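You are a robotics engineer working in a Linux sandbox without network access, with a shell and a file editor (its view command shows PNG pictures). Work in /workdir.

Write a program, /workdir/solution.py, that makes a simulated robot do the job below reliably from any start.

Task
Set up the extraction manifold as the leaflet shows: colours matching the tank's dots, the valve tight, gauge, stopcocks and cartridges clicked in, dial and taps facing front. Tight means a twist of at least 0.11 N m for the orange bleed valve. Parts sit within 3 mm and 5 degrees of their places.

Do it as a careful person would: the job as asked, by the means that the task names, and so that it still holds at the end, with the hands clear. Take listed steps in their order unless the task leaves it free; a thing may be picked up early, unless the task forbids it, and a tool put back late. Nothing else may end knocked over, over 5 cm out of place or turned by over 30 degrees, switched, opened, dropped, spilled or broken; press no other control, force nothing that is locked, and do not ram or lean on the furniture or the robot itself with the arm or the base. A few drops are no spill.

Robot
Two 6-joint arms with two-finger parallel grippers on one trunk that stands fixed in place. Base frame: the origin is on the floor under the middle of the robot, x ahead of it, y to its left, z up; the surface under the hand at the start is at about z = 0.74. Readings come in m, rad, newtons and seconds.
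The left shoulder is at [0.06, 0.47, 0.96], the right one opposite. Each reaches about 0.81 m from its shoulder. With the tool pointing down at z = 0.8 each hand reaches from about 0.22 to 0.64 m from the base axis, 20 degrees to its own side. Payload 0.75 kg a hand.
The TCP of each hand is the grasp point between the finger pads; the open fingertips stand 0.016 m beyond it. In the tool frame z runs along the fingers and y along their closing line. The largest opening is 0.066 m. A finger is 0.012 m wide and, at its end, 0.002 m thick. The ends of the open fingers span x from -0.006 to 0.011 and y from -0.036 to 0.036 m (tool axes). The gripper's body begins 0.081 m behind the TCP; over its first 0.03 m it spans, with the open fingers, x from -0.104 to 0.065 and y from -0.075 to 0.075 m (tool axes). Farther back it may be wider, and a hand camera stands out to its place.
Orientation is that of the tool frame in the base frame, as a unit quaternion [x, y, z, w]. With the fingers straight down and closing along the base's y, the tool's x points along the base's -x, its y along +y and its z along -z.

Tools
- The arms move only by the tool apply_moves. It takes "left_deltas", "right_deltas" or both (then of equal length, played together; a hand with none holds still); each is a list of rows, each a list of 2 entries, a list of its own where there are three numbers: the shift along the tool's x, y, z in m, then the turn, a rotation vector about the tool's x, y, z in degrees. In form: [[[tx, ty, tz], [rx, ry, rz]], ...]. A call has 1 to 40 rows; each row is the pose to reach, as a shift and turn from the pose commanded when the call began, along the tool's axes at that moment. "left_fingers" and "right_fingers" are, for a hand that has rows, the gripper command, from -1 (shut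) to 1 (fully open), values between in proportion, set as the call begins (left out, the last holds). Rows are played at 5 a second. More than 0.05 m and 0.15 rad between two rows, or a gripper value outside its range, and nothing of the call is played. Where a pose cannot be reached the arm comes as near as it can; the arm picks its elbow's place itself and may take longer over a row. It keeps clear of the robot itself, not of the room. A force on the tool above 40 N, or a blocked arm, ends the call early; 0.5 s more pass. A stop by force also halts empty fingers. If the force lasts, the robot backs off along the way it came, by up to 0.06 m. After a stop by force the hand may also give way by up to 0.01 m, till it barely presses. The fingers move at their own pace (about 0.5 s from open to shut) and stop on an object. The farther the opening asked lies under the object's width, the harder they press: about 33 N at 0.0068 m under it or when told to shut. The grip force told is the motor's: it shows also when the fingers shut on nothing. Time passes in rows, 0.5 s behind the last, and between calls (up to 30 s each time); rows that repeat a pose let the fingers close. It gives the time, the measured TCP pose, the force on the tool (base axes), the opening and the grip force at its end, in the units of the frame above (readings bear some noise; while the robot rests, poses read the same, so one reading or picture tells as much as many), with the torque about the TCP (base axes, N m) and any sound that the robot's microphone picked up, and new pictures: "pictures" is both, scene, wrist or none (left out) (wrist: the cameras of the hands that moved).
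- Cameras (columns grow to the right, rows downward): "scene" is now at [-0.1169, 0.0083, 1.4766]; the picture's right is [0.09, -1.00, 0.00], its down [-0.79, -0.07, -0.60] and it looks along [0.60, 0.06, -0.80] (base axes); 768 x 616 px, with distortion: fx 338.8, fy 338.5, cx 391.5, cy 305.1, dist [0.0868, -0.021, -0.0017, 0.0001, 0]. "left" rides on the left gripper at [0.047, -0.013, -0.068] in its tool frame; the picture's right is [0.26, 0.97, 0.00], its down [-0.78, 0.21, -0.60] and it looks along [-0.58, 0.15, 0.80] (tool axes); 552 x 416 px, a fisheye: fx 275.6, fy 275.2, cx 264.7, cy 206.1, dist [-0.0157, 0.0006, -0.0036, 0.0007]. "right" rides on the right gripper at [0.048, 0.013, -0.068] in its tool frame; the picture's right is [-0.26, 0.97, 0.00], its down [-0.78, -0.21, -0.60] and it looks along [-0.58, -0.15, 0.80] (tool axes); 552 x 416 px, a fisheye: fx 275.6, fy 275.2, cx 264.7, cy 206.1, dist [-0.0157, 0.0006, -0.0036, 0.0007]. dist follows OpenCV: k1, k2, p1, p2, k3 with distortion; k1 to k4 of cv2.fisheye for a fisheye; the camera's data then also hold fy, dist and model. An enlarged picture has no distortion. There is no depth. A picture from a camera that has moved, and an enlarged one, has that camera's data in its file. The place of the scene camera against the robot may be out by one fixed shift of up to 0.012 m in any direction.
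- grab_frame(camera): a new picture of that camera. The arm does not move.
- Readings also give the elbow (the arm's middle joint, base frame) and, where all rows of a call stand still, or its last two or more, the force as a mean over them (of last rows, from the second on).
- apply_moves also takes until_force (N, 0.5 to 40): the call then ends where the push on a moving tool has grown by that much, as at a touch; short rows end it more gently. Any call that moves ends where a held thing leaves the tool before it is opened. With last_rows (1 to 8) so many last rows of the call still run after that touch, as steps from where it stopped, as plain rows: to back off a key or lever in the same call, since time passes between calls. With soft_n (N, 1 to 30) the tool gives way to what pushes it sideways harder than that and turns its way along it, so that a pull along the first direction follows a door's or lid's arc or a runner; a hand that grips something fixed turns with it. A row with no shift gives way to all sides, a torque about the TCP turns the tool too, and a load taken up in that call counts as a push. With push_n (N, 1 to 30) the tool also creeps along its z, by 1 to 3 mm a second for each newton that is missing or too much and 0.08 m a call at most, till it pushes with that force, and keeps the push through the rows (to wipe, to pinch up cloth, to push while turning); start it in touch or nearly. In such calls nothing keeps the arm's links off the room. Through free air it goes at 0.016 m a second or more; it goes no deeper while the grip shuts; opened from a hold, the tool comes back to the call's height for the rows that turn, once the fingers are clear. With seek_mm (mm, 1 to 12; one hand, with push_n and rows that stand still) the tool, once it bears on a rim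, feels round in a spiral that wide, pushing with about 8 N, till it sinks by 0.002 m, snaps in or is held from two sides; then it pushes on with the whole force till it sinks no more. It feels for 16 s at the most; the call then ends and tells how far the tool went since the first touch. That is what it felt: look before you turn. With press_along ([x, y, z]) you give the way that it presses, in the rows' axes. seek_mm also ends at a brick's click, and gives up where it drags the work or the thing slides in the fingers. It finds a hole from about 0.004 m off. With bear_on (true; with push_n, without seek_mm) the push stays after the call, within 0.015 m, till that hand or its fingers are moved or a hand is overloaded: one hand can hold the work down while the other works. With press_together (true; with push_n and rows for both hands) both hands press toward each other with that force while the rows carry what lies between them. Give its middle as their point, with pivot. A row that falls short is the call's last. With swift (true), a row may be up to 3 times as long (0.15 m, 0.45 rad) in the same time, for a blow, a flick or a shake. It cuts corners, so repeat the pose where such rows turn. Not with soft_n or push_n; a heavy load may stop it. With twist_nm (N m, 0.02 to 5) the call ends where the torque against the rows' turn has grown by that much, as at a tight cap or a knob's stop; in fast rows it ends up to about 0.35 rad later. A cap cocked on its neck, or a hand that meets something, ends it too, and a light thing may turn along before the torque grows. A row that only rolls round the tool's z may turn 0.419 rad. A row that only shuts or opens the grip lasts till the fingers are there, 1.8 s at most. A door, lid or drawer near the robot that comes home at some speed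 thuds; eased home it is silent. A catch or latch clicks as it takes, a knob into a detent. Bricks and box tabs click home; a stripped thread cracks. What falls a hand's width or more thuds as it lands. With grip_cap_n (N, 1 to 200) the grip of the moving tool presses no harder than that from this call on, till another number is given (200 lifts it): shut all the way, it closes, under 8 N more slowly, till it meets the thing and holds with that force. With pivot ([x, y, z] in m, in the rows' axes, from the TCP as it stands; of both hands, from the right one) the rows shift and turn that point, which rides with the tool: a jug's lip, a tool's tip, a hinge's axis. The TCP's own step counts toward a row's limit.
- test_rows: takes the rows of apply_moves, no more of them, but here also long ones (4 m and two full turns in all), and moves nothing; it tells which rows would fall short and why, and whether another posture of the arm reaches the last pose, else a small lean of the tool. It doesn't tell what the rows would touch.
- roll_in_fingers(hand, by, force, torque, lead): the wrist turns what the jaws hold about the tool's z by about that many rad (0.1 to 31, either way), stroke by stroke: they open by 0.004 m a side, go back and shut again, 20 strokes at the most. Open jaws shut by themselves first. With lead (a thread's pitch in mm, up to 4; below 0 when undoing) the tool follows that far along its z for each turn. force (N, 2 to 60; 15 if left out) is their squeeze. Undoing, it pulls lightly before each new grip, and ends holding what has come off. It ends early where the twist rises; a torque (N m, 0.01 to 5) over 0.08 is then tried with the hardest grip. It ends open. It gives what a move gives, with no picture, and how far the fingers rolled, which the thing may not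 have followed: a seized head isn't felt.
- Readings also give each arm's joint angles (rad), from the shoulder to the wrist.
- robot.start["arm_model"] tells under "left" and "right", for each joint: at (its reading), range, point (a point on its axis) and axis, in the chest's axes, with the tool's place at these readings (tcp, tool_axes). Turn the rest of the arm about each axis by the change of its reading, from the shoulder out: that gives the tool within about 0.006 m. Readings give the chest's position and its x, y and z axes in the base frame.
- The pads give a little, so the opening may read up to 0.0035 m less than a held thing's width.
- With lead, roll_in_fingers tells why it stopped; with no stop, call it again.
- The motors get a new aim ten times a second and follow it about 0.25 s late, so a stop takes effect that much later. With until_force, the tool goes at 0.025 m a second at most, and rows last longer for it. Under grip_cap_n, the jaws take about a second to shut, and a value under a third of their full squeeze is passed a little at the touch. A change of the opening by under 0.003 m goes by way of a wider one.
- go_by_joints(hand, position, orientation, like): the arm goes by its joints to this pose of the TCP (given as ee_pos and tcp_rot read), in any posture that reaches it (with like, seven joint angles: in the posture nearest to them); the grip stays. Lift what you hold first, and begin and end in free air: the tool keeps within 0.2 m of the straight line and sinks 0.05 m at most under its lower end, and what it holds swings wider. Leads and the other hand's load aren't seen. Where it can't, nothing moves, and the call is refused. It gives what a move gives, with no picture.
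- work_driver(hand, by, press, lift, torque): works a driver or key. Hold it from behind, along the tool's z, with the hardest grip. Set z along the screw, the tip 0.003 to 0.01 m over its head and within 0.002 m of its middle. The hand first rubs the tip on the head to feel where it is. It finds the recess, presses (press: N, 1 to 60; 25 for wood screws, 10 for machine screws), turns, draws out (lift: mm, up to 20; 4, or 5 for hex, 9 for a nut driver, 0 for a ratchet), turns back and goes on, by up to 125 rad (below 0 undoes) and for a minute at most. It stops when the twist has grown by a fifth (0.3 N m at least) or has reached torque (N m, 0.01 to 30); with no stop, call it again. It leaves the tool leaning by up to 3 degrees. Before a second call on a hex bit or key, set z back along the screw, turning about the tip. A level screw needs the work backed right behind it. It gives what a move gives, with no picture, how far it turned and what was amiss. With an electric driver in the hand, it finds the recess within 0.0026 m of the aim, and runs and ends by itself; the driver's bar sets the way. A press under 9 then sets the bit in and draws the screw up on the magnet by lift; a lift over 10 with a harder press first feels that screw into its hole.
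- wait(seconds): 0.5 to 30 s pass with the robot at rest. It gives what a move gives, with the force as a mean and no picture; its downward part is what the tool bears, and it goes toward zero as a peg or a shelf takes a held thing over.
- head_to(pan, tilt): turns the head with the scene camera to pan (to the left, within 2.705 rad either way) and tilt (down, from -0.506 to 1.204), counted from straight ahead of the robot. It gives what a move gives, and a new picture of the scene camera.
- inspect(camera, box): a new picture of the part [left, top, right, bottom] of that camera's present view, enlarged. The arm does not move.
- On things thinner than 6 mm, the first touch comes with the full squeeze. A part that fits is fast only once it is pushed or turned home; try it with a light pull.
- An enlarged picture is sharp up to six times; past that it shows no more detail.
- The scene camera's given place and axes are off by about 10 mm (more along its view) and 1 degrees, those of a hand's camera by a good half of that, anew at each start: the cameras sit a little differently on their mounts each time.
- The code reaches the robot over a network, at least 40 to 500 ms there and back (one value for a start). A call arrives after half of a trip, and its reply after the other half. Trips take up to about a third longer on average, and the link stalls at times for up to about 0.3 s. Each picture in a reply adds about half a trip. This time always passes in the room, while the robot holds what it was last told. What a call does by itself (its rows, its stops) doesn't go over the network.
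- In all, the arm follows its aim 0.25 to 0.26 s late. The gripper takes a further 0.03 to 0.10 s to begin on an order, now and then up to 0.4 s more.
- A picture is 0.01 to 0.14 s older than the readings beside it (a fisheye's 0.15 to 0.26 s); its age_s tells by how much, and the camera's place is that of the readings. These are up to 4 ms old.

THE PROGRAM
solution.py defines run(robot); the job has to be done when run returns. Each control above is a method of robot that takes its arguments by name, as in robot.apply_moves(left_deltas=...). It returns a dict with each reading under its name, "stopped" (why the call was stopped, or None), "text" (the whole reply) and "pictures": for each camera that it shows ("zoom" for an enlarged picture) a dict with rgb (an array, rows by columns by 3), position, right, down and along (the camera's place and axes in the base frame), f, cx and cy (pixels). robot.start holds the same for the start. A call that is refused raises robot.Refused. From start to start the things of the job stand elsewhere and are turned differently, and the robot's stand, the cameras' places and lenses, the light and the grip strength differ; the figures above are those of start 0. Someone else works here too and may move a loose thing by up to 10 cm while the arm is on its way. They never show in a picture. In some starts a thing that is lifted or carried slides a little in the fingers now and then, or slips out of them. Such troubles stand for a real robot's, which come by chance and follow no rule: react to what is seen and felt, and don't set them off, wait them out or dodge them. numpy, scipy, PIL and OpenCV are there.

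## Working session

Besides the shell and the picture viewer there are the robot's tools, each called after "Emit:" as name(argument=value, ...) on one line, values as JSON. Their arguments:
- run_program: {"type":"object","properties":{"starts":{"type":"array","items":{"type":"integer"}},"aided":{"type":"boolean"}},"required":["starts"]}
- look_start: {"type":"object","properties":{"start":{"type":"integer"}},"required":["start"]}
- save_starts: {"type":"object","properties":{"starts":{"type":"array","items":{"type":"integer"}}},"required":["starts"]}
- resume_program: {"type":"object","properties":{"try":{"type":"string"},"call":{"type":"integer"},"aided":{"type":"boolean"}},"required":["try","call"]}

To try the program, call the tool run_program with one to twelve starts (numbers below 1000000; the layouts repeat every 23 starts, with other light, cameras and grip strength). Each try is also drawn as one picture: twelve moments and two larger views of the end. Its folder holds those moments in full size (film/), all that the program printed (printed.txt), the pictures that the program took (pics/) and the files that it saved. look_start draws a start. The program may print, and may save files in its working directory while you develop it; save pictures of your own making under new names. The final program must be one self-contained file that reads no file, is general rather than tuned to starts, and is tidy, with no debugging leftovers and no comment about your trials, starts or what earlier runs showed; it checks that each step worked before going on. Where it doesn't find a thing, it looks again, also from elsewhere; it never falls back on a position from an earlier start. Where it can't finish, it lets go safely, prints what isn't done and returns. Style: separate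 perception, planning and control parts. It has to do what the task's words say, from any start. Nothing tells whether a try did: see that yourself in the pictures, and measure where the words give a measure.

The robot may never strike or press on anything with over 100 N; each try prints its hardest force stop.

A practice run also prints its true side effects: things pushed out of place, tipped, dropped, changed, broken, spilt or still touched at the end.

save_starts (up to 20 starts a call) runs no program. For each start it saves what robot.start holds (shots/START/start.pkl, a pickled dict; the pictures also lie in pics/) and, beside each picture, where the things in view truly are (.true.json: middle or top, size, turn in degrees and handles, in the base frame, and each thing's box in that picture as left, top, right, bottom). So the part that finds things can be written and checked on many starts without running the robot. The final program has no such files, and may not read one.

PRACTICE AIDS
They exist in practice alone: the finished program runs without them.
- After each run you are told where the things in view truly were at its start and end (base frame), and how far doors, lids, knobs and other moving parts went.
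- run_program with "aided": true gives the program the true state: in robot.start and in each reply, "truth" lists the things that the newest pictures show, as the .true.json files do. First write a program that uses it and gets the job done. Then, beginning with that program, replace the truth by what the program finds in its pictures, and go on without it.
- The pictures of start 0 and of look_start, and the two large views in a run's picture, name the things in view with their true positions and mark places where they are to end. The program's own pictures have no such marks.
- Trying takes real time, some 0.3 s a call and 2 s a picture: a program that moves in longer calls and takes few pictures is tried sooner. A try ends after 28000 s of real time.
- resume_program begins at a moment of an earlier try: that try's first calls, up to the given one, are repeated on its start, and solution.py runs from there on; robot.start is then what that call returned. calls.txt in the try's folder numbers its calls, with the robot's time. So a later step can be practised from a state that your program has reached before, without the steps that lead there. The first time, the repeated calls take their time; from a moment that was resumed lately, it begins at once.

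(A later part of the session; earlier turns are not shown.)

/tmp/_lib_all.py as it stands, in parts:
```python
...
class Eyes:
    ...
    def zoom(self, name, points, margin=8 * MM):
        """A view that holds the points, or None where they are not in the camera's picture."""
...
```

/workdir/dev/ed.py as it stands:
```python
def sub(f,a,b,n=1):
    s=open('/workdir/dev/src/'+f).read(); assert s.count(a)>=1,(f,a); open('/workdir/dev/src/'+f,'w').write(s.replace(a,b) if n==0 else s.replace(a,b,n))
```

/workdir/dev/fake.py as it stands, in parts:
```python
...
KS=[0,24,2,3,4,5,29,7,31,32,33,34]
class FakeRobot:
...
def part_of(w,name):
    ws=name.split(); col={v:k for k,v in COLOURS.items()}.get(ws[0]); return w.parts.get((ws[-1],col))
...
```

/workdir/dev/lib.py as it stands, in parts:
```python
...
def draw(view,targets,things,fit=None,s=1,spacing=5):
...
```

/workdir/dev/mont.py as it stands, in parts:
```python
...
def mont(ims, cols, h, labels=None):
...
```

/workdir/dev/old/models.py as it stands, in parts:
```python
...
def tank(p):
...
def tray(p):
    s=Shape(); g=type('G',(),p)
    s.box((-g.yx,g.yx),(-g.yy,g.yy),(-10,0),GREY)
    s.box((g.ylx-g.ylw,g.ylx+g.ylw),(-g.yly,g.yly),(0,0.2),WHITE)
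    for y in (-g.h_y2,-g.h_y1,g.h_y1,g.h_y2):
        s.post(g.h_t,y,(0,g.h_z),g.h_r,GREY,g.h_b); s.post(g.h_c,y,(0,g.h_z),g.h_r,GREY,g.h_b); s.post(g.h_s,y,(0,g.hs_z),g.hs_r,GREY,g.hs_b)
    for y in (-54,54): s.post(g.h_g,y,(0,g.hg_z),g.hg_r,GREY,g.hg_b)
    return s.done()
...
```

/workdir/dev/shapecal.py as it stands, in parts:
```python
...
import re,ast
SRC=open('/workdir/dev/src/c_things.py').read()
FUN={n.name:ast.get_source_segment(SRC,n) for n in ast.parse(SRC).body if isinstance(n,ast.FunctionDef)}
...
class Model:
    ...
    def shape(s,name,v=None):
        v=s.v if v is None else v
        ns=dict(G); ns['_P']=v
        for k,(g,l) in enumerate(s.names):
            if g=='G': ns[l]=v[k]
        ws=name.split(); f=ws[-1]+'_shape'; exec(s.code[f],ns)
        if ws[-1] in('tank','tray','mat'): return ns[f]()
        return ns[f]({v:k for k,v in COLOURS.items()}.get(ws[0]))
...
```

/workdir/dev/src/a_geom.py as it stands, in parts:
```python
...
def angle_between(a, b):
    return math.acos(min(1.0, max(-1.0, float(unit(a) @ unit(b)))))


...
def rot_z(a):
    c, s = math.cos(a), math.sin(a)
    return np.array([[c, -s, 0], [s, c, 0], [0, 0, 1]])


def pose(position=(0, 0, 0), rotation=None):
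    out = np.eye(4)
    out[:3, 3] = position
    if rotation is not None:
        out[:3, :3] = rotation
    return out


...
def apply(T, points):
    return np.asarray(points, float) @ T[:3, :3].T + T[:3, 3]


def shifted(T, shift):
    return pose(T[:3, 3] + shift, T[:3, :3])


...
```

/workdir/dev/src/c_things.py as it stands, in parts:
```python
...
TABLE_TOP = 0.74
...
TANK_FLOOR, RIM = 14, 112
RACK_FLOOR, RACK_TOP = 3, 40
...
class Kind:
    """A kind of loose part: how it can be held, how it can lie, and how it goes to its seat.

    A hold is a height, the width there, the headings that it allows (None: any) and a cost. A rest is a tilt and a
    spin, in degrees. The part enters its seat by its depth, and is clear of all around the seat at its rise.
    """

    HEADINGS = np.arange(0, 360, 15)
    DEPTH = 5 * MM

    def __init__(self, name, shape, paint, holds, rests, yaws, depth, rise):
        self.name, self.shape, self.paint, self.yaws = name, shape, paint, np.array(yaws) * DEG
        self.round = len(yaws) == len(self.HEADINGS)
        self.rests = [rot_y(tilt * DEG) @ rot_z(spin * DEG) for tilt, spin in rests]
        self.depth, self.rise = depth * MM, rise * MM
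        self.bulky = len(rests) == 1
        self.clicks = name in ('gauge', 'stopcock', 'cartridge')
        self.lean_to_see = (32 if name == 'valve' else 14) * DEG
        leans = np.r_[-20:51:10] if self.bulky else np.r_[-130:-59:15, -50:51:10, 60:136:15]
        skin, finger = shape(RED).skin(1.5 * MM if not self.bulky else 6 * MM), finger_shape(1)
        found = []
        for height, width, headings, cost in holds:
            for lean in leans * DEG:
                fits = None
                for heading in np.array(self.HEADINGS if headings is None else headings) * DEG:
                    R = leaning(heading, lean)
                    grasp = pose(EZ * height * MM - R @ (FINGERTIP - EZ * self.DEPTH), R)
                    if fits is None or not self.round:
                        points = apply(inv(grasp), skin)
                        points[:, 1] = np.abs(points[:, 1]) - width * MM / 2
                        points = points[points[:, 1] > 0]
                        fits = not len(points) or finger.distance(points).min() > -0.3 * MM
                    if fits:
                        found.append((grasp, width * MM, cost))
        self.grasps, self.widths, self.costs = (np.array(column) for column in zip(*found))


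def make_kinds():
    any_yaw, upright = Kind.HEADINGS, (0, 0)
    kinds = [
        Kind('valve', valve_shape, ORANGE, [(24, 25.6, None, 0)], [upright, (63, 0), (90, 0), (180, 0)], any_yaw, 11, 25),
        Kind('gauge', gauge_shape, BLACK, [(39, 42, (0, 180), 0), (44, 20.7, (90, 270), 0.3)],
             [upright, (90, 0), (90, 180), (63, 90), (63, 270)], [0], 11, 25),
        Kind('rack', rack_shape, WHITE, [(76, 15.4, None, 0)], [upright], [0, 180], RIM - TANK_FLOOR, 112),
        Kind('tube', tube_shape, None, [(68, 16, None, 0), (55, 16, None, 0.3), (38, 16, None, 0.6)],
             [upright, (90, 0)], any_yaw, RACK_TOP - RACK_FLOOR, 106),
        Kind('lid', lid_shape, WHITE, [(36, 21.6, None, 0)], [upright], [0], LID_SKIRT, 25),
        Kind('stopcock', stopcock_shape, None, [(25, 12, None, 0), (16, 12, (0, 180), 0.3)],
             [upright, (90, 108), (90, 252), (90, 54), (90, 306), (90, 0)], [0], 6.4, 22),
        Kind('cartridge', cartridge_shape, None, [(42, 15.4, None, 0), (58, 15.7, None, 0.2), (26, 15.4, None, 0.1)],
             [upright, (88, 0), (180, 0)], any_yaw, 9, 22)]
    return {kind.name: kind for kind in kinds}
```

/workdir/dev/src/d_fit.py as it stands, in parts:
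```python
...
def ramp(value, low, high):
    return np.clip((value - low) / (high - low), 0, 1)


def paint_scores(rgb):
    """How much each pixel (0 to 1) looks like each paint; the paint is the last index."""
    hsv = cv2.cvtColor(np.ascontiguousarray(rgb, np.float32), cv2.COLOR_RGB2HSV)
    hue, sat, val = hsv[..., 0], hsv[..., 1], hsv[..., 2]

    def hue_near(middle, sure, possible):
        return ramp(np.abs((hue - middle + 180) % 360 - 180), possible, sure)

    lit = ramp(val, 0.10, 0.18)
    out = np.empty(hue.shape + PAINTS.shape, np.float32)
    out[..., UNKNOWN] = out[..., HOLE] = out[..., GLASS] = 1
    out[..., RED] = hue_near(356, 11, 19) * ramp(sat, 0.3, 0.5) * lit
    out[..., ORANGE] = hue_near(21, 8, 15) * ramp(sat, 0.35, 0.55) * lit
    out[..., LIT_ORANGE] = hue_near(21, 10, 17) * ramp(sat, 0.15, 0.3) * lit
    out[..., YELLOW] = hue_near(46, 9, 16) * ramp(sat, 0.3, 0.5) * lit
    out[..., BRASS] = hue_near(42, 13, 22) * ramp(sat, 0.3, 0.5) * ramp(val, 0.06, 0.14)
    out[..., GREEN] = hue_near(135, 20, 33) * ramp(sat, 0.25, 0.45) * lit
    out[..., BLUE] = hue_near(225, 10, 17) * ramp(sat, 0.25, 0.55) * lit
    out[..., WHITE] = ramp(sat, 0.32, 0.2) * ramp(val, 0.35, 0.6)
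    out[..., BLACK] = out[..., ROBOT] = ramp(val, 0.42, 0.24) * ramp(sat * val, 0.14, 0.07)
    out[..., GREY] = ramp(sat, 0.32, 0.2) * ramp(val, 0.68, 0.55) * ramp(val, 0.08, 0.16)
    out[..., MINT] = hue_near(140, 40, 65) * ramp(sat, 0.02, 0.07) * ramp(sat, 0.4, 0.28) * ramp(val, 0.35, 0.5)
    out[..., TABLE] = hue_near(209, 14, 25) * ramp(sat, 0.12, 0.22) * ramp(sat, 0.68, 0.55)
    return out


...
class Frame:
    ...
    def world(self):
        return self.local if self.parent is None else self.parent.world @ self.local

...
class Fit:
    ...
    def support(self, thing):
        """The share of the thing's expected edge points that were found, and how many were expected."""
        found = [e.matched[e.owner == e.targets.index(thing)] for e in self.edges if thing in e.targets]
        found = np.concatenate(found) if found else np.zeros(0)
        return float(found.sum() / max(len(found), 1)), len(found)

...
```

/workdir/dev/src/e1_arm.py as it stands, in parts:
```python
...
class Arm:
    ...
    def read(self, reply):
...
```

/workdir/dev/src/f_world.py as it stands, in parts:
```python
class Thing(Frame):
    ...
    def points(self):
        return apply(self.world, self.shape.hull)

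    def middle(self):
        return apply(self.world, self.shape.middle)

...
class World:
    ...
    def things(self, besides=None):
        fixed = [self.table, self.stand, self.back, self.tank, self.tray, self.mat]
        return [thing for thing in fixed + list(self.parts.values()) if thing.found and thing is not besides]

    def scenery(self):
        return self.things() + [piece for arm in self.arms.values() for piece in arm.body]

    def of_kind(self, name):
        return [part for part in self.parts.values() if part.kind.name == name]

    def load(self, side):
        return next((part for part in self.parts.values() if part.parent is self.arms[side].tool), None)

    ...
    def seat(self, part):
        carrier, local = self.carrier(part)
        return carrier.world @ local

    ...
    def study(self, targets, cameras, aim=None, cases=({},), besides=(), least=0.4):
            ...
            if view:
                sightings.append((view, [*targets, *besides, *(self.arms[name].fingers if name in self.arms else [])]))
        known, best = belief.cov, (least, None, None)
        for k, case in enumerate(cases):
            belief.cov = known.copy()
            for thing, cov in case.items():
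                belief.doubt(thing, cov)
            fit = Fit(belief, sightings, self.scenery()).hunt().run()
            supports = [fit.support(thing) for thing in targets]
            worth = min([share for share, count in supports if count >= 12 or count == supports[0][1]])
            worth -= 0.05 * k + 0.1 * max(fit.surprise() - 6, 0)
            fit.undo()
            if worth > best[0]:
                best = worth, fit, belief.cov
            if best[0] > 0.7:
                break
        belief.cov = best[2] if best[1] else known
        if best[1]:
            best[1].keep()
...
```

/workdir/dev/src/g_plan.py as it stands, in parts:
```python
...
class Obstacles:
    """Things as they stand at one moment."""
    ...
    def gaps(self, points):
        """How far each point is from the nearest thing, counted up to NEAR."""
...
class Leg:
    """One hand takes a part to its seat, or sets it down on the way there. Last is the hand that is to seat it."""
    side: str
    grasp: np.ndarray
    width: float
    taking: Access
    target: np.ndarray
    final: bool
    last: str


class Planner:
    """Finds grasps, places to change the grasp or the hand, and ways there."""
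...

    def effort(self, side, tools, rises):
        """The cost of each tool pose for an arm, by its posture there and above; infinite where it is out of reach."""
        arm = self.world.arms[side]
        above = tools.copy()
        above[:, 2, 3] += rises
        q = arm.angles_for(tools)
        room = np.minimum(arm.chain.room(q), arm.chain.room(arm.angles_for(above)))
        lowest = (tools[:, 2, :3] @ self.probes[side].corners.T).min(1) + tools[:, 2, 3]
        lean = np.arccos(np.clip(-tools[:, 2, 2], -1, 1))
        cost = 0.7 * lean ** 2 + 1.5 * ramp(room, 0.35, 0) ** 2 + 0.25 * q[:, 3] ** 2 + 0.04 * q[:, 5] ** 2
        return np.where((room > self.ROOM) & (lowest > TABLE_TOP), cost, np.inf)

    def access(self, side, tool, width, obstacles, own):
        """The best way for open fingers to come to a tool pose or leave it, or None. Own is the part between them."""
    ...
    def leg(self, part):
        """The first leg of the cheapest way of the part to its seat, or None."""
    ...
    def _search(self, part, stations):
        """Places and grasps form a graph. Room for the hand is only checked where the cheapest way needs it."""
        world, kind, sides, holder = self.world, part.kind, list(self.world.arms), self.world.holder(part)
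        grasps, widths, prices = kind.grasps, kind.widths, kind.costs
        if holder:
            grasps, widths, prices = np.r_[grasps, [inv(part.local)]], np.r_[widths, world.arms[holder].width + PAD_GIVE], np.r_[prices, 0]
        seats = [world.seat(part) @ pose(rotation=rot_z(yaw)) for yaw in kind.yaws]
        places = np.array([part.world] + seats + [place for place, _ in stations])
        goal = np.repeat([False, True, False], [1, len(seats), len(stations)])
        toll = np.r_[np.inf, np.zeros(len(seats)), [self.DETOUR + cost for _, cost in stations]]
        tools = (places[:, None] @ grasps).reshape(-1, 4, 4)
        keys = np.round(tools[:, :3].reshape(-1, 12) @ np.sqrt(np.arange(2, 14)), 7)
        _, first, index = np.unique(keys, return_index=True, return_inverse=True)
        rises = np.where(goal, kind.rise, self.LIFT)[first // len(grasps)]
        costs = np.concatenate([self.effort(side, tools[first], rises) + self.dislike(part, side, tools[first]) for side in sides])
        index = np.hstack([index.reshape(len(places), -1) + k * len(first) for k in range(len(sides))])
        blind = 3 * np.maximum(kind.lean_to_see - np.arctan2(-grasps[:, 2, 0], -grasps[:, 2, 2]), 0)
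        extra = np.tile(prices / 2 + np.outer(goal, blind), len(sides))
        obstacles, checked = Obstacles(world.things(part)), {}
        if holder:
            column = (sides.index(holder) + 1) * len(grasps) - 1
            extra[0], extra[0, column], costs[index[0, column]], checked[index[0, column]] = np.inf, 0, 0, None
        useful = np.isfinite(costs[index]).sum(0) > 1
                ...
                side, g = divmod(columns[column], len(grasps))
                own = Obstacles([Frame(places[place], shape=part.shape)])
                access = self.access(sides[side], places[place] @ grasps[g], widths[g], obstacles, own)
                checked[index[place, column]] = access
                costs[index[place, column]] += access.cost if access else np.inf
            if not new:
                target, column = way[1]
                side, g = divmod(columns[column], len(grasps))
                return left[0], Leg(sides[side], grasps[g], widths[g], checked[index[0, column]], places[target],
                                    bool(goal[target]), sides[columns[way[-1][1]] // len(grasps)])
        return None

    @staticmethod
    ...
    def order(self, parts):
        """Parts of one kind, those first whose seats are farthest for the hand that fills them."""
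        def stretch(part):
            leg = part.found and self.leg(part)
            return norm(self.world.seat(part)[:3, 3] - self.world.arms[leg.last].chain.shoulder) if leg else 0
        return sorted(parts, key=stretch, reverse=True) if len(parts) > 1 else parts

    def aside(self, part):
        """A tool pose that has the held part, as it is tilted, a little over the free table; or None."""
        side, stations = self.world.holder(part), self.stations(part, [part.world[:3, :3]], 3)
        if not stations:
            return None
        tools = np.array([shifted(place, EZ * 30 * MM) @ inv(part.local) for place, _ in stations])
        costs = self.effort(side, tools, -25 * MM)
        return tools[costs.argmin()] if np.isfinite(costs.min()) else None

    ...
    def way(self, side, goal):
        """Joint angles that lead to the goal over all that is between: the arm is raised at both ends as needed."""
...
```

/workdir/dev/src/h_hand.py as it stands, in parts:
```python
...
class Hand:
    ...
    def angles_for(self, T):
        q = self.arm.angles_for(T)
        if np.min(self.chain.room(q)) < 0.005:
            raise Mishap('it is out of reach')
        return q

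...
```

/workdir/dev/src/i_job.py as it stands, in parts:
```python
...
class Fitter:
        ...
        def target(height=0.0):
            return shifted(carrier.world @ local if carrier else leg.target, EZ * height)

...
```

View /tmp/m.jpg

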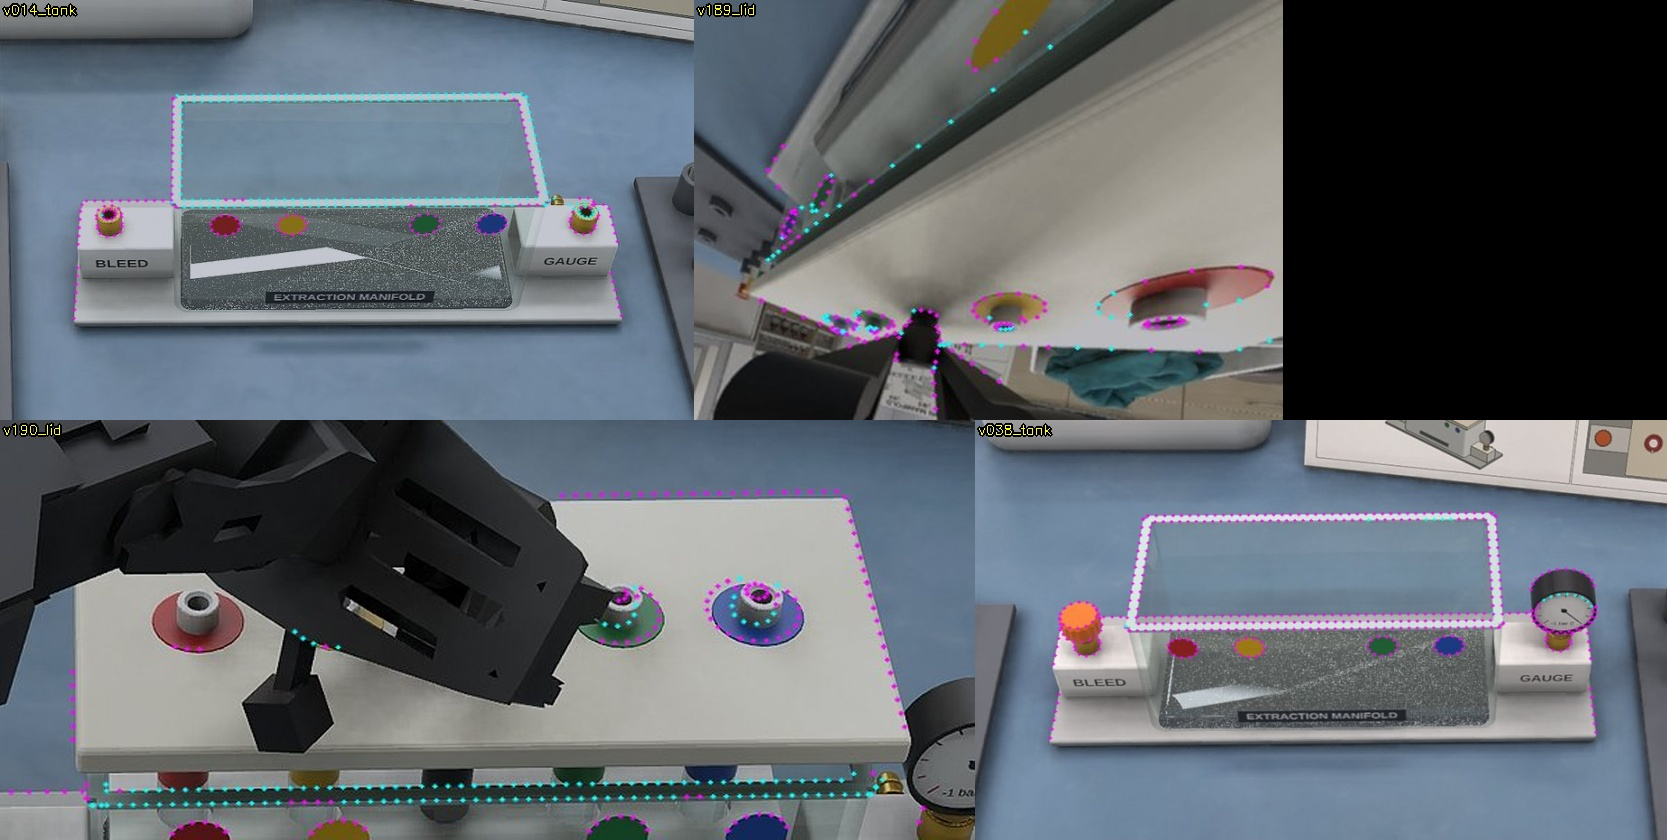

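```bash
cd /workdir; cat dev/src/d_search.py | sed -n 1,98p; cat > /tmp/e.py <<'E'
from ed import sub
sub('d_fit.py','''    out[..., MINT] = hue_near(140, 40, 65) * ramp(sat, 0.02, 0.07) * ramp(sat, 0.4, 0.28) * ramp(val, 0.35, 0.5)
''','''    out[..., MINT] = np.maximum(hue_near(140, 40, 65) * ramp(sat, 0.4, 0.28), ramp(sat, 0.2, 0.1)) * ramp(val, 0.35, 0.5)
''')
sub('f_world.py','''            supports = [fit.support(thing) for thing in targets]
            worth = min([share for share, count in supports if count >= 12 or count == supports[0][1]])
''','''            first, *rest = (fit.support(thing) for thing in targets)
            worth = min([first[0]] + [1.5 * share for share, count in rest if count >= 12])
''')
sub('g_plan.py','''    def effort(self, side, tools, rises):
        """The cost of each tool pose for an arm, by its posture there and above; infinite where it is out of reach."""
        arm = self.world.arms[side]
        above = tools.copy()
        above[:, 2, 3] += rises
        q = arm.angles_for(tools)
        room = np.minimum(arm.chain.room(q), arm.chain.room(arm.angles_for(above)))
''','''    def effort(self, side, part, tools, rises):
        """The cost of each tool pose for an arm, by its posture there and above; infinite where it is out of reach.

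        A stretched arm takes its own friction for a great force and stops, the sooner the more it carries.
        """
        arm = self.world.arms[side]
        above = tools.copy()
        above[:, 2, 3] += rises
        q, raised = arm.angles_for(tools), arm.angles_for(above)
        room = np.minimum(arm.chain.room(q), arm.chain.room(raised))
        stretch = ramp(np.minimum(q[:, 2], raised[:, 2]), *part.kind.elbow)
''')
sub('g_plan.py','''        cost = 0.7 * lean ** 2 + 1.5 * ramp(room, 0.35, 0) ** 2 + 0.25 * q[:, 3] ** 2 + 0.04 * q[:, 5] ** 2
        return np.where((room > self.ROOM) & (lowest > TABLE_TOP), cost, np.inf)
''','''        cost = 0.7 * lean ** 2 + 1.5 * ramp(room, 0.35, 0) ** 2 + 4 * stretch ** 2 + 0.25 * q[:, 3] ** 2 + 0.04 * q[:, 5] ** 2
        return np.where((room > self.ROOM) & (stretch < 1) & (lowest > TABLE_TOP), cost, np.inf)
''')
sub('g_plan.py','self.effort(side, tools[first], rises)','self.effort(side, part, tools[first], rises)')
sub('g_plan.py','self.effort(side, tools, -25 * MM)','self.effort(side, part, tools, -25 * MM)')
sub('c_things.py','''        self.lean_to_see =''','''        self.elbow = {'lid': (1.25, 0.95), 'rack': (1.1, 0.7)}.get(name, (0.95, 0.45))
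        self.lean_to_see =''')
E
PYTHONPATH=dev python /tmp/e.py
cat > dev/t_plan.py <<'E'
"""Offline: plan the whole job on the saved worlds, assuming each leg works."""
import sys; sys.path.insert(0,'/workdir/dev')
from fake import *
import fake
TANK={0:(.485,.06),1:(.535,-.09),3:(.485,-.09),6:(.485,.06)}
for k in map(int,sys.argv[1:]):
    w=pickle.load(open('/workdir/mosaics/world%d.pkl'%k,'rb')); kinds=make_kinds()
    for (kk,c),p in w.parts.items(): p.kind=kinds[kk]; p.shape=p.kind.shape(c)
    truth=pickle.load(open('/workdir/mosaics/%d.pkl'%KS[k],'rb'))['truth']
    off=np.mean([np.array(t['centre'])-part_of(w,t['name']).middle() for t in truth if 'collection' in t['name']],0)*[1,1,0]
    for t in [w.tank,w.tray,w.mat,*w.parts.values()]: t.state=shifted(t.state,off)
    pl=Planner(w); print('layout',k,w.tank.world[:2,3].round(3)); t0=time.process_time()
    for name in Job.ORDER:
        line=[]
        for p in pl.order(w.of_kind(name)):
            s=p.name.split()[0][0] if p.colour else ''
            for _ in range(5):
                l=pl.leg(p)
                if l is None: s+=' NONE'; break
                a=w.arms[l.side]; e=lambda T,r:min(a.angles_for(T)[2],a.angles_for(shifted(T,EZ*r))[2]); T=l.target@l.grasp
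                s+=' %s%.0f/%.1f/%.1f'%(l.side[0].upper(),angle_between(T[:3,2],-EZ)/DEG,e(p.world@l.grasp,.04),e(T,p.kind.rise if l.final else .04)); p.state=l.target
                if l.final: break
            p.state=w.seat(p); p.seated=True; line.append(s)
        print('  ',name[:5],' |'.join(line),flush=True)
E
(OPENBLAS_NUM_THREADS=1 python dev/t_plan.py 0 1 2 3 4 5 > /tmp/a.txt 2>&1 & OPENBLAS_NUM_THREADS=1 python dev/t_plan.py 6 7 8 9 10 11 > /tmp/b.txt 2>&1; wait); cat /tmp/a.txt /tmp/b.txt | tr -d '\n' | sed 's/layout/\nlayout/g; s/   / ; /g'
```

```text
class Chart:
    """A view cut into cells: how much better each paint would explain a cell than the known things do."""

    def __init__(self, view, things, cell):
        self.view = view
        self.size = np.maximum(view.size // cell, 1).astype(int)
        self.cell = view.size / self.size
        self.grid = self.pixels(np.mgrid[:self.size[1], :self.size[0]][::-1].transpose(1, 2, 0))
        self.rays = view.rays(self.grid)
        depth, paint, _ = view.cast(things, self.grid.reshape(-1, 2))
        self.depth, paint = depth.reshape(self.size[::-1]), paint.reshape(self.size[::-1])
        rgb = cv2.resize(view.image, tuple(2 * self.size if cell > 2.5 else self.size), interpolation=cv2.INTER_AREA)
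        scores, light = paint_scores(rgb), rgb.max(2) + 0.01
        glare = scores[..., WHITE] * ramp(light, 0.45, 0.55) * ramp((rgb[..., 2] - rgb[..., 0]) / light, 0.07, 0.15)
        scores[..., TABLE] = np.maximum(scores[..., TABLE], glare) * ramp(light, 0.24, 0.33)
        scores[..., WHITE] -= glare
        expected = (paint[..., None] == PAINTS).astype(np.uint8)
        board = paint == GREY
        if board.sum() > 50:
            shade = light / np.median(cv2.resize(light, tuple(self.size))[board])
            bright, dark = ramp(shade, 1.1, 1.28), ramp(shade, 0.88, 0.68)
            scores[..., WHITE] = np.maximum(scores[..., WHITE], bright * scores[..., GREY])
            scores[..., BLACK] = np.maximum(0.3 * scores[..., BLACK], dark * np.maximum(scores[..., BLACK], scores[..., GREY]))
            scores[..., GREY] *= 1 - 0.9 * np.maximum(bright, dark)
            holders = view.camera.world[2, 3] + self.rays[..., 2] * self.depth > TABLE_TOP + BOARD + MM
            expected[board & holders, BLACK] = 1
        scores[..., VAGUE] = 1 - scores[..., RED:ORANGE + 1].max(2, keepdims=True)
        self.scores = cv2.resize(scores, tuple(self.size), interpolation=cv2.INTER_AREA)
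        explained = np.einsum('yxp,yxp->yx', self.scores, cv2.dilate(expected, np.ones((3, 3), np.uint8)))
        rim = np.ones((2 * math.ceil(0.02 * view.f / self.cell[0]) + 1,) * 2, np.uint8)
        explained += self.scores[..., ROBOT] * cv2.dilate(expected[..., ROBOT], rim)
        self.gains = (self.scores.transpose(2, 0, 1) - np.minimum(explained, 1)) * np.isfinite(self.depth)
        self.gains[BRASS] = np.maximum(self.gains[BRASS], self.scores[..., BLACK] - 1)

    def pixels(self, cells):
        return (cells + 0.5) * self.cell - 0.5

    def span(self, length, point):
        """How many cells a length covers at a point."""
        return length * self.view.f / self.cell[0] / norm(point - self.view.camera.world[:3, 3])

    def table(self):
        """The pose and the half sides of the table as far as it is seen."""
        blue = cv2.morphologyEx((self.scores[..., TABLE] > 0.6).astype(np.uint8), cv2.MORPH_OPEN, np.ones((3, 3), np.uint8))
        outline = max(cv2.findContours(blue, cv2.RETR_EXTERNAL, cv2.CHAIN_APPROX_SIMPLE)[0], key=cv2.contourArea)
        points = self.view.at_height(self.pixels(outline[:, 0]), TABLE_TOP)
        middle, sides, turn = cv2.minAreaRect((points[:, :2] / MM).astype(np.float32))
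        return pose(np.r_[np.multiply(middle, MM), TABLE_TOP], rot_z(turn * DEG)), np.divide(sides, 2)

    def spots(self, thing, allowed):
        """Pixels round which much of the thing's main paint is unexplained, the best first."""
        gain = np.maximum(self.gains[thing.paint], 0) * (self.rays[..., 2] < -0.2)
        some = gain > 0.05
        floor = self.view.at_height(self.grid[some], TABLE_TOP + thing.shape.middle[2])
        inside = allowed(floor)
        if not inside.any():
            return []
        gain[some] *= inside
        reach = self.span(thing.shape.reach, np.median(floor[inside], axis=0))
        heat, found = cv2.GaussianBlur(gain, (0, 0), max(0.25 * reach, 0.7)), []
        least = max(0.05, 0.15 * heat.max())
        while len(found) < 10 and heat.max() > least:
            cell = cv2.minMaxLoc(heat)[3]
            cv2.circle(heat, cell, math.ceil(0.8 * reach), 0, -1)
            found.append(self.pixels(np.array(cell)))
        return found

    def rate(self, thing, place, slide=0.0):
        """How much a thing at this place, or slid by so much, explains: in all, as a share of itself; and the place."""
        camera, shape, middle = self.view.camera.world, thing.shape, apply(place, thing.shape.middle)
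        if (middle - camera[:3, 3]) @ camera[:3, 2] < 0.02:
            return 0.0, 0.0, place
        halo, steps = (math.ceil(self.span(length, middle)) for length in (2 * MM + 0.04 * shape.reach, slide))
        pixels = self.view.project(np.vstack([middle, apply(place, shape.hull)]))
        low = np.clip(np.floor(pixels.min(0) / self.cell) - halo - 1, 0, self.size).astype(int)
        high = np.clip(np.ceil(pixels.max(0) / self.cell) + halo + 1, 0, self.size).astype(int)
        if (high - low < 3).any():
            return 0.0, 0.0, place
        window = np.s_[low[1]:high[1], low[0]:high[0]]
        depth, paint = shape.cast(apply(inv(place), camera[:3, 3]), self.rays[window].reshape(-1, 3) @ place[:3, :3])
        depth, paint = depth.reshape(high[1] - low[1], -1), paint.reshape(high[1] - low[1], -1)
        body = np.isfinite(depth).astype(np.uint8)
        ring = cv2.dilate(body, np.ones((2 * halo + 3,) * 2, np.uint8)) - cv2.dilate(body, np.ones((3, 3), np.uint8))
        paint[(body == 0) | (paint == HOLE) | ((depth > self.depth[window] + 2 * MM) & (steps <= 2))] = UNKNOWN
        first, last = np.maximum(low - steps, 0), np.minimum(high + steps, self.size)
        around = np.s_[first[1]:last[1], first[0]:last[0]]
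        unhidden = self.depth[around] > norm(middle - camera[:3, 3]) - shape.reach
        total = -cv2.matchTemplate(np.maximum(self.gains[thing.paint][around], 0) * unhidden, ring.astype(np.float32), cv2.TM_CCORR)
        areas = np.bincount(paint.ravel(), minlength=len(PAINTS)) * (PAINTS != UNKNOWN)
        weights = np.where(np.isin(PAINTS, list(COLOURS)) & thing.bulky, 4.0, 1.0)
        for each in np.flatnonzero(areas):
            mask = (paint == each).astype(np.float32)
            total += weights[each] * cv2.matchTemplate(self.gains[each][around] * unhidden, mask, cv2.TM_CCORR)
        _, best, _, at = cv2.minMaxLoc(total)
        moved = self.view.at_height(pixels[0] + (first + at - low) * self.cell, middle[2]) - middle
        return best, best / (areas @ weights + 10), shifted(place, moved if steps else 0)
Traceback (most recent call last):  File "/workdir/dev/t_plan.py", line 10, in <module> ;  off=np.mean([np.array(t['centre'])-part_of(w,t['name']).middle() for t in truth if 'collection' in t['name']],0)*[1,1,0] ;  ;  ;  ;  ;  ;  ;  ;  ;  ;  ;  ;  ;  ;  ;  ;  ;  ;  ;  ;  ;  ;  ;  ;  ;  ;  ;  ;  ;  ;  ;  ;  ;  ;  ~^^^^^^^^TypeError: string indices must be integers, not 'str'Traceback (most recent call last):  File "/workdir/dev/t_plan.py", line 10, in <module> ;  off=np.mean([np.array(t['centre'])-part_of(w,t['name']).middle() for t in truth if 'collection' in t['name']],0)*[1,1,0] ;  ;  ;  ;  ;  ;  ;  ;  ;  ;  ;  ;  ;  ;  ;  ;  ;  ;  ;  ;  ;  ;  ;  ;  ;  ;  ;  ;  ;  ;  ;  ;  ;  ;  ~^^^^^^^^TypeError: string indices must be integers, not 'str'
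```

```bash
cd /workdir; sed -i "s#truth=pickle.load(open('/workdir/mosaics/%d.pkl'%KS\[k\],'rb'))\['truth'\]#truth=json.load(open(glob.glob('/workdir/shots/%d/pics/*scene*.true.json'%k)[0])); truth=truth if isinstance(truth,list) else truth['things']#" dev/t_plan.py
(OPENBLAS_NUM_THREADS=1 python dev/t_plan.py 0 1 2 3 4 5 > /tmp/a.txt 2>&1 & OPENBLAS_NUM_THREADS=1 python dev/t_plan.py 6 7 8 9 10 11 > /tmp/b.txt 2>&1; wait); cat /tmp/a.txt /tmp/b.txt | tr -d '\n' | sed 's/layout/\nlayout/g; s/   / ; /g'
```

```text
layout 0 [0.488 0.06 ] ; valve  R10/1.7/1.3 L20/1.5/1.7 ; gauge  R10/1.9/1.0 ; rack  L20/2.3/1.0 ; tube g R30/1.8/0.8 |b R20/1.5/0.6 |y R10/1.1/1.2 L20/1.4/1.2 |r R0/1.2/0.9 L10/1.2/1.1 ; lid  L40/1.3/1.5 ; stopc g R40/2.1/0.9 |b R20/1.9/0.9 |y R10/2.2/1.2 L20/1.5/1.3 |r R10/2.0/1.2 L20/1.5/1.4 ; cartr r R60/1.5/0.8 |y R50/1.3/0.9 |g R30/1.8/0.9 |b NONE
layout 1 [ 0.534 -0.091] ; valve  R10/1.9/1.2 L30/1.5/1.3 ; gauge  R10/1.8/1.3 ; rack  L0/1.8/1.4 R30/1.2/1.1 ; tube r R40/1.2/0.6 |y R30/1.7/0.8 |g R20/1.6/1.1 |b R10/1.4/0.9 ; lid  L30/1.2/1.3 R30/1.4/1.3 ; stopc r R30/2.3/0.9 |y R30/2.1/1.1 |g R10/2.1/0.9 |b R20/1.9/1.3 ; cartr r R40/1.2/1.1 |y R30/1.5/1.0 |g R20/1.9/1.1 |b R20/1.8/1.2
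layout 2 [0.541 0.111] ; valve  R30/1.9/1.5 L30/1.5/1.7 ; gauge  R10/2.0/0.8 R30/0.9/0.8 ; rack  L30/1.8/1.1 ; tube b R10/0.9/1.1 L30/1.5/0.8 |g R10/1.2/1.1 L30/1.5/0.9 |y R20/1.0/1.4 L20/1.4/1.1 |r R10/1.1/1.1 L10/1.1/0.9 ; lid  L40/1.1/1.2 ; stopc b R50/2.4/0.9 |g L40/0.9/1.4 |y R10/2.1/1.1 L20/1.4/1.2 |r R10/1.8/1.1 L20/1.4/1.3 ; cartr g R50/1.7/0.8 |b R40/1.2/0.8 |y R10/1.5/1.1 L20/1.4/1.1 |r R10/1.6/1.1 L20/1.4/1.2
layout 3 [ 0.479 -0.092] ; valve  R10/2.2/1.3 L30/1.6/1.5 ; gauge  R10/2.0/1.5 ; rack  L0/2.0/1.2 R20/1.6/1.2 ; tube r R30/1.9/0.9 |y R20/1.8/0.9 |g R20/1.8/1.4 |b R10/1.6/1.2 ; lid  L50/2.0/1.1 ; stopc r R20/2.4/0.9 |y R20/2.4/1.1 |g R10/2.3/1.2 |b R10/2.4/1.4 ; cartr r R30/1.7/1.1 |y R20/2.1/1.0 |g R10/1.9/1.1 |b R10/1.9/1.3
layout 4 [0.533 0.012] ; valve  R10/1.8/1.2 L30/1.5/1.6 ; gauge  R10/1.7/1.0 ; rack  L30/1.9/0.8 ; tube g R30/1.7/0.8 |y R10/1.1/1.1 L30/1.5/0.8 |b R30/1.6/0.7 |r R10/1.3/1.1 L30/1.5/0.9 ; lid  L50/1.3/1.2 ; stopc y R50/1.8/1.0 |g R40/2.0/0.8 |b R20/2.2/0.9 |r R10/2.1/1.1 L20/1.4/1.0 ; cartr r R60/1.4/0.9 |y R50/1.3/1.0 |g R30/1.8/0.9 |b NONE
layout 5 [ 0.589 -0.039] ; valve  R10/1.6/1.0 L30/1.4/1.2 ; gauge  R20/1.7/0.9 ; rack  NONE ; tube g R30/1.4/0.7 |b R30/1.4/0.6 |r NONE |y NONE ; lid  L30/1.1/1.2 R50/1.5/1.2 ; stopc r R50/2.3/0.7 |y R50/1.8/1.0 |g R30/2.1/0.9 |b R90/1.8/1.5 ; cartr r R60/1.3/0.9 |y R50/1.4/0.9 |g R40/1.2/1.1 |b R30/1.6/1.0
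layout 6 [0.489 0.06 ] ; valve  R10/1.8/1.3 L20/1.5/1.7 ; gauge  R10/2.0/1.0 ; rack  L30/2.1/1.1 ; tube g R40/1.2/0.9 |b R20/1.6/0.5 |y R0/0.9/0.9 L20/1.4/1.2 |r R0/1.3/0.9 L10/1.2/1.0 ; lid  L30/1.3/1.3 ; stopc g R40/2.2/0.9 |b R20/2.2/0.9 |y R10/2.3/1.2 L20/1.5/1.3 |r R10/2.1/1.2 L20/1.5/1.4 ; cartr r R60/1.4/0.8 |y R50/1.2/0.9 |g R30/1.5/0.8 |b R30/1.8/1.1
layout 7 [0.485 0.06 ] ; valve  R12/2.0/1.5 L40/1.4/1.1 ; gauge  R10/2.0/1.1 ; rack  L20/2.1/1.1 ; tube g R30/1.9/0.8 |b R20/1.6/0.6 |y R0/0.9/1.3 L20/1.3/1.2 |r R0/1.3/1.3 L10/1.1/1.1 ; lid  L30/1.3/1.3 ; stopc g R30/1.5/1.0 |b R30/2.3/1.0 |y R10/2.3/1.2 L20/1.5/1.3 |r R10/2.1/1.2 L20/1.5/1.5 ; cartr r R60/1.3/0.8 |y R50/1.4/0.9 |g R30/1.5/0.9 |b R20/1.8/0.9
layout 8 [ 0.532 -0.042] ; valve  R10/1.9/1.3 L30/1.6/1.5 ; gauge  R10/1.8/1.1 ; rack  L0/1.5/1.4 R30/1.2/1.0 ; tube y R50/1.6/0.8 |g R20/1.6/0.9 |b R20/1.5/0.8 |r NONE ; lid  L30/1.2/1.2 R40/1.6/1.3 ; stopc y R30/1.9/0.8 |g R20/2.2/1.0 |b R10/2.2/0.8 |r NONE ; cartr r R50/1.2/1.1 |y R40/1.2/1.0 |g R20/1.8/0.9 |b R20/1.8/1.1
layout 9 [0.538 0.013] ; valve  R10/1.8/1.2 L30/1.5/1.6 ; gauge  R10/1.8/0.9 ; rack  L30/2.0/0.8 ; tube g R30/1.7/0.7 |y R10/1.1/1.1 L30/1.5/0.8 |b R30/1.6/0.6 |r R10/1.3/1.1 L30/1.5/0.9 ; lid  L40/1.6/1.2 ; stopc y R40/2.5/0.7 |g R40/2.3/1.6 R30/1.4/0.9 |b R20/2.0/0.9 |r R10/2.0/1.1 L20/1.4/1.0 ; cartr r R60/1.5/0.9 |y R50/1.3/0.9 |g R30/1.8/0.8 |b R30/1.7/1.1
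layout 10 [ 0.536 -0.038] ; valve  R10/1.8/1.2 L30/1.5/1.4 ; gauge  R10/1.8/1.1 ; rack  L0/1.4/1.1 R30/1.4/0.9 ; tube y R50/1.6/0.8 |g R20/1.6/0.8 |b R20/1.5/0.8 |r NONE ; lid  L40/1.3/1.4 R40/1.3/1.3 ; stopc r R40/2.4/0.8 |y R40/2.4/1.1 |g R20/2.2/0.9 |b R20/2.3/1.1 ; cartr r R50/1.3/1.0 |y R40/1.2/1.0 |g R20/1.8/0.8 |b R20/1.7/1.0
layout 11 [ 0.585 -0.087] ; valve  R10/1.6/1.2 L30/1.5/1.0 ; gauge  R10/1.5/0.9 ; rack  L0/1.8/1.2 R40/1.2/0.9 ; tube y R50/1.6/0.6 |g R30/1.4/0.9 |b R30/1.4/1.0 |r NONE ; lid  L40/1.1/1.2 R40/1.7/1.2 ; stopc r R40/2.2/0.8 |y R40/2.1/1.0 |g R20/2.0/0.8 |b R20/2.0/1.0 ; cartr r R50/1.3/1.0 |y R40/1.1/1.0 |g R30/1.7/1.1 |b R20/1.5/0.9
```

```bash
cd /workdir; cat > /tmp/e.py <<'E'
from ed import sub
sub('c_things.py','''    spin, in degrees. The part enters its seat by its depth, and is clear of all around the seat at its rise.
''','''    spin, in degrees. The part enters its seat by its depth, and is clear of all around the seat at its rise. Where the
    hand has no room to take it all the way down, it may slide down by itself by one of its drops.
''')
sub('c_things.py','rests, yaws, depth, rise):','rests, yaws, depth, rise, drops=(0,)):')
sub('c_things.py','self.depth, self.rise = depth * MM, rise * MM','self.depth, self.rise, self.drops = depth * MM, rise * MM, np.array(drops) * MM')
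sub('c_things.py',"leans = np.r_[-20:51:10] if self.bulky","leans = np.r_[-20:21:10, 25:56:5] if self.bulky")
sub('c_things.py',"[(76, 15.4, None, 0)], [upright], [0, 180], RIM - TANK_FLOOR, 112)","[(76, 15.4, None, 0), (81, 15.4, None, 0.3)], [upright], [0, 180],\n             RIM - TANK_FLOOR, 110, (0, 4))")
sub('c_things.py',"RACK_TOP - RACK_FLOOR, 106)","RACK_TOP - RACK_FLOOR, 105, (0, 7, 14))")
sub('g_plan.py','''    target: np.ndarray
    final: bool
''','''    target: np.ndarray
    drop: float
    final: bool
''')
sub('g_plan.py','''        seats = [world.seat(part) @ pose(rotation=rot_z(yaw)) for yaw in kind.yaws]
''','''        seats = [world.seat(part) @ pose(EZ * drop, rot_z(yaw)) for drop in kind.drops for yaw in kind.yaws]
        drops = np.r_[0, np.repeat(kind.drops, len(kind.yaws)), np.zeros(len(stations))]
''')
sub('g_plan.py','''        toll = np.r_[np.inf, np.zeros(len(seats)), [self.DETOUR + cost for _, cost in stations]]
''','''        toll = np.r_[np.inf, np.zeros(len(seats)), [self.DETOUR + cost for _, cost in stations]] + drops / (10 * MM)
''')
sub('g_plan.py',"np.where(goal, kind.rise, self.LIFT)[first","np.where(goal, kind.rise - drops, self.LIFT)[first")
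sub('g_plan.py','''                return left[0], Leg(sides[side], grasps[g], widths[g], checked[index[0, column]], places[target],
                                    bool(goal[target]), sides[columns[way[-1][1]] // len(grasps)])
''','''                return left[0], Leg(sides[side], grasps[g], widths[g], checked[index[0, column]],
                                    shifted(places[target], -EZ * drops[target]), drops[target], bool(goal[target]),
                                    sides[columns[way[-1][1]] // len(grasps)])
''')
E
PYTHONPATH=dev python /tmp/e.py
python - <<'E'
s=open('/workdir/dev/t_plan.py').read()
s=s.replace("; p.state=l.target","+('v%.0f'%(l.drop/MM) if l.drop else ''); p.state=l.target")
s=s.replace("for k in map(int,sys.argv[1:]):\n","for arg in sys.argv[1:]:\n    k,*xy=arg.split(','); k=int(k)\n")
s=s.replace("    for t in [w.tank,w.tray","    if xy: off=np.r_[np.array(xy,float)-w.tank.world[:2,3],0]\n    for t in [w.tank,w.tray")
s=s.replace("print('  ',name[:5],' |'.join(line),flush=True)","print('  ',name[:5],' |'.join(line),flush=True)\n    print('   %.0fs'%(time.process_time()-t0))")
open('/workdir/dev/t_plan.py','w').write(s)
E
cat > dev/tp <<'E'
#!/bin/bash
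cd /workdir; export OPENBLAS_NUM_THREADS=1
python dev/t_plan.py $1 > /tmp/a.txt 2>&1 & python dev/t_plan.py $2 > /tmp/b.txt 2>&1; wait; cat /tmp/a.txt /tmp/b.txt | tr -d '\n' | sed 's/layout/\nlayout/g; s/   / ; /g'
E
chmod +x dev/tp; dev/tp "5 8 10" "11 5,0.585,0.01 5,0.585,0.11"
```

```text
layout 5 [ 0.589 -0.039] ; valve  R10/1.6/1.0 L30/1.4/1.2 ; gauge  R20/1.7/0.9 ; rack  L0/1.7/1.2 R40/1.2/0.9v4 ; tube y R40/1.4/0.6v14 |g R30/1.4/0.8v7 |b R40/1.5/0.9v14 |r NONE ; lid  L35/1.1/1.2 R50/1.5/1.2 ; stopc r R50/2.3/0.7 |y R50/1.8/1.0 |g R30/2.1/0.9 |b R90/1.8/1.5 ; cartr r R60/1.3/0.9 |y R50/1.4/0.9 |g R40/1.2/1.1 |b R30/1.6/1.0 ; 231s
layout 8 [ 0.532 -0.042] ; valve  R10/1.9/1.3 L30/1.6/1.5 ; gauge  R10/1.8/1.1 ; rack  L0/1.5/1.4 R35/1.3/1.0 ; tube r R40/1.2/0.8v14 |y R30/1.6/0.7v7 |g R20/1.6/0.9 |b R20/1.5/0.8 ; lid  L30/1.2/1.2 R35/1.5/1.2 ; stopc y R30/1.9/0.8 |g R20/2.2/1.0 |b R10/2.2/0.8 |r NONE ; cartr r R50/1.2/1.1 |y R40/1.2/1.0 |g R20/1.8/0.9 |b R20/1.8/1.1 ; 29s
layout 10 [ 0.536 -0.038] ; valve  R10/1.8/1.2 L30/1.5/1.4 ; gauge  R10/1.8/1.1 ; rack  L10/1.6/1.2 R35/1.3/1.1v4 ; tube r R40/1.2/0.7v14 |y R40/1.2/1.0v14 |g R20/1.6/0.8 |b R20/1.5/0.8 ; lid  L35/1.2/1.4 R40/1.3/1.3 ; stopc r R40/2.4/0.8 |y R40/2.4/1.1 |g R20/2.2/0.9 |b R20/2.3/1.1 ; cartr r R50/1.3/1.0 |y R40/1.2/1.0 |g R20/1.8/0.8 |b R20/1.7/1.0 ; 20s
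layout 11 [ 0.585 -0.087] ; valve  R10/1.6/1.2 L30/1.5/1.0 ; gauge  R10/1.5/0.9 ; rack  L0/1.8/1.2 R35/1.1/1.0v4 ; tube r R40/1.2/0.7v14 |y R40/1.5/0.9v14 |g R30/1.4/0.9 |b R30/1.4/1.0v7 ; lid  L40/1.1/1.2 R40/1.7/1.2 ; stopc r R40/2.2/0.8 |y R40/2.1/1.0 |g R20/2.0/0.8 |b R20/2.0/1.0 ; cartr r R50/1.3/1.0 |y R40/1.1/1.0 |g R30/1.7/1.1 |b R20/1.5/0.9 ; 20s
layout 5 [0.585 0.01 ] ; valve  R10/1.5/1.0 L30/1.4/1.4 ; gauge  R30/1.8/0.9 ; rack  L45/1.3/0.9v4 ; tube g R40/1.1/0.9v14 |y R20/0.9/1.2 L40/1.3/0.9v14 |b R30/1.3/0.5v14 |r R20/1.2/1.2 L40/1.3/0.7v14 ; lid  L10/1.2/1.4 L55/1.4/1.2 ; stopc y R50/1.7/0.7 |g R40/2.1/1.0 |b R90/1.8/1.3 |r R10/1.8/1.0 L30/1.4/1.0 ; cartr y R60/1.2/0.8 |g R40/1.4/0.9 |b R40/1.2/1.1 |r R10/1.4/1.0 L30/1.4/0.9 ; 189s
layout 5 [0.585 0.11 ] ; valve  R10/1.2/1.0 L30/1.4/1.6 ; gauge  R50/2.0/0.7 ; rack  L35/1.5/1.1 ; tube b R30/1.1/1.5 L40/1.3/0.9v14 |g R20/1.1/1.2 L30/1.5/0.8v7 |y R30/0.9/1.5 L20/1.2/0.9 |r R20/1.0/1.2 L30/1.5/0.9v7 ; lid  L10/1.2/1.5 L35/1.3/1.2 ; stopc b R10/1.6/1.0 L75/1.2/1.1 |g R10/1.4/1.0 L30/1.4/0.8 |y R10/1.8/1.0 L20/1.3/0.9 |r R10/1.6/1.0 L20/1.3/1.1 ; cartr g R60/1.5/0.8 |b R50/1.3/0.8 |y R10/1.1/1.0 L20/1.3/0.9 |r R10/1.3/1.0 L20/1.3/1.0 ; 54s
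```

```bash
cd /workdir; sed -i 's/105, (0, 7, 14))/105, (0, 7, 14, 21, 27))/' dev/src/c_things.py; cat > /tmp/q.py <<'E'
import sys; sys.path.insert(0,'/workdir/dev')
from fake import *
for k,name in ((8,'red stopcock'),(0,'blue cartridge'),(4,'blue cartridge')):
    w=pickle.load(open('/workdir/mosaics/world%d.pkl'%k,'rb')); kinds=make_kinds()
    for (kk,c),p in w.parts.items(): p.kind=kinds[kk]; p.shape=p.kind.shape(c)
    truth=json.load(open(glob.glob('/workdir/shots/%d/pics/*scene*.true.json'%k)[0]))
    p=part_of(w,name)
    for q in w.parts.values():
        if q is not p and Job.ORDER.index(q.kind.name)<=Job.ORDER.index(p.kind.name): q.state=w.seat(q)
    print(k,name,p.middle().round(3),p.world[:3,2].round(2),'low %.1f'%(p.points()[:,2].min()/MM),'in tray',(apply(inv(w.tray.world),p.middle())/MM).round(0),[t for t in truth if part_of(w,t['name']) is p][0]['centre'])
    pl=Planner(w); ob=Obstacles(w.things(p)); own=Obstacles([p]); tools=p.world@p.kind.grasps
    for side in SIDES:
        c=pl.effort(side,p,tools,.04); ok=np.flatnonzero(np.isfinite(c)); res=[]
        for g in ok:
            pr=pl.probes[side]; sp=(ob.gaps(apply(tools[g],pr.at(p.kind.widths[g]+5*MM)))-pr.margins).min(); res.append((sp,g))
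        res.sort(reverse=True); print(side,len(ok),[('%.1f'%(s/MM),'%.0f'%(angle_between(tools[g][:3,2],-EZ)/DEG),bool(pl.access(side,tools[g],p.kind.widths[g],ob,own))) for s,g in res[:6]])
E
OPENBLAS_NUM_THREADS=1 python /tmp/q.py
```

```text
Traceback (most recent call last):
  File "/tmp/q.py", line 10, in <module>
    print(k,name,p.middle().round(3),p.world[:3,2].round(2),'low %.1f'%(p.points()[:,2].min()/MM),'in tray',(apply(inv(w.tray.world),p.middle())/MM).round(0),[t for t in truth if part_of(w,t['name']) is p][0]['centre'])
                                                                                                                                                                                             ~^^^^^^^^
TypeError: string indices must be integers, not 'str'
```

```bash
cd /workdir; sed -i "s#^    p=part_of(w,name)#    truth=truth['things']; p=part_of(w,name)#" /tmp/q.py; OPENBLAS_NUM_THREADS=1 python /tmp/q.py
```

```text
8 red stopcock [ 0.424 -0.372  0.755] [ 0.9  -0.44 -0.02] low 750.5 in tray [-62.   2.   5.] [0.428, -0.381, 0.755]
left 0 []
right 33 [('-3.8', '32', False), ('-3.8', '40', False), ('-3.8', '31', False), ('-3.9', '47', False), ('-4.0', '51', False), ('-4.0', '45', False)]
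0 blue cartridge [ 0.508 -0.199  0.76 ] [-0.85 -0.52  0.06] low 750.2 in tray [48. 68.  9.] [0.515, -0.201, 0.759]
left 0 []
right 158 [('-2.2', '30', False), ('-2.4', '30', False), ('-3.1', '14', False), ('-3.1', '34', False), ('-3.6', '32', False), ('-3.7', '15', False)]
4 blue cartridge [ 0.578 -0.242  0.758] [-0.44 -0.89  0.07] low 748.4 in tray [49. 78.  9.] [0.542, -0.256, 0.759]
left 0 []
right 122 [('-3.2', '34', False), ('-3.8', '38', False), ('-4.4', '19', False), ('-4.6', '45', False), ('-4.6', '36', False), ('-5.1', '35', False)]
```

```bash
cd /workdir; cat > /tmp/q2.py <<'E'
import sys; sys.path.insert(0,'/workdir/dev')
from fake import *
ims=[]
for k,name in ((8,'red stopcock'),(0,'blue cartridge'),(4,'blue cartridge')):
    w=pickle.load(open('/workdir/mosaics/world%d.pkl'%k,'rb')); w.eyes.link.robot=FakeRobot(KS[k]); p=part_of(w,name)
    v=w.eyes.zoom('scene',p.points(),45*MM); ims.append(draw(v,[p,w.tray],w.scenery(),s=2))
cv2.imwrite('/tmp/m.jpg',mont(ims,3,480))
E
OPENBLAS_NUM_THREADS=1 python /tmp/q2.py
```

```text
(no output)
```

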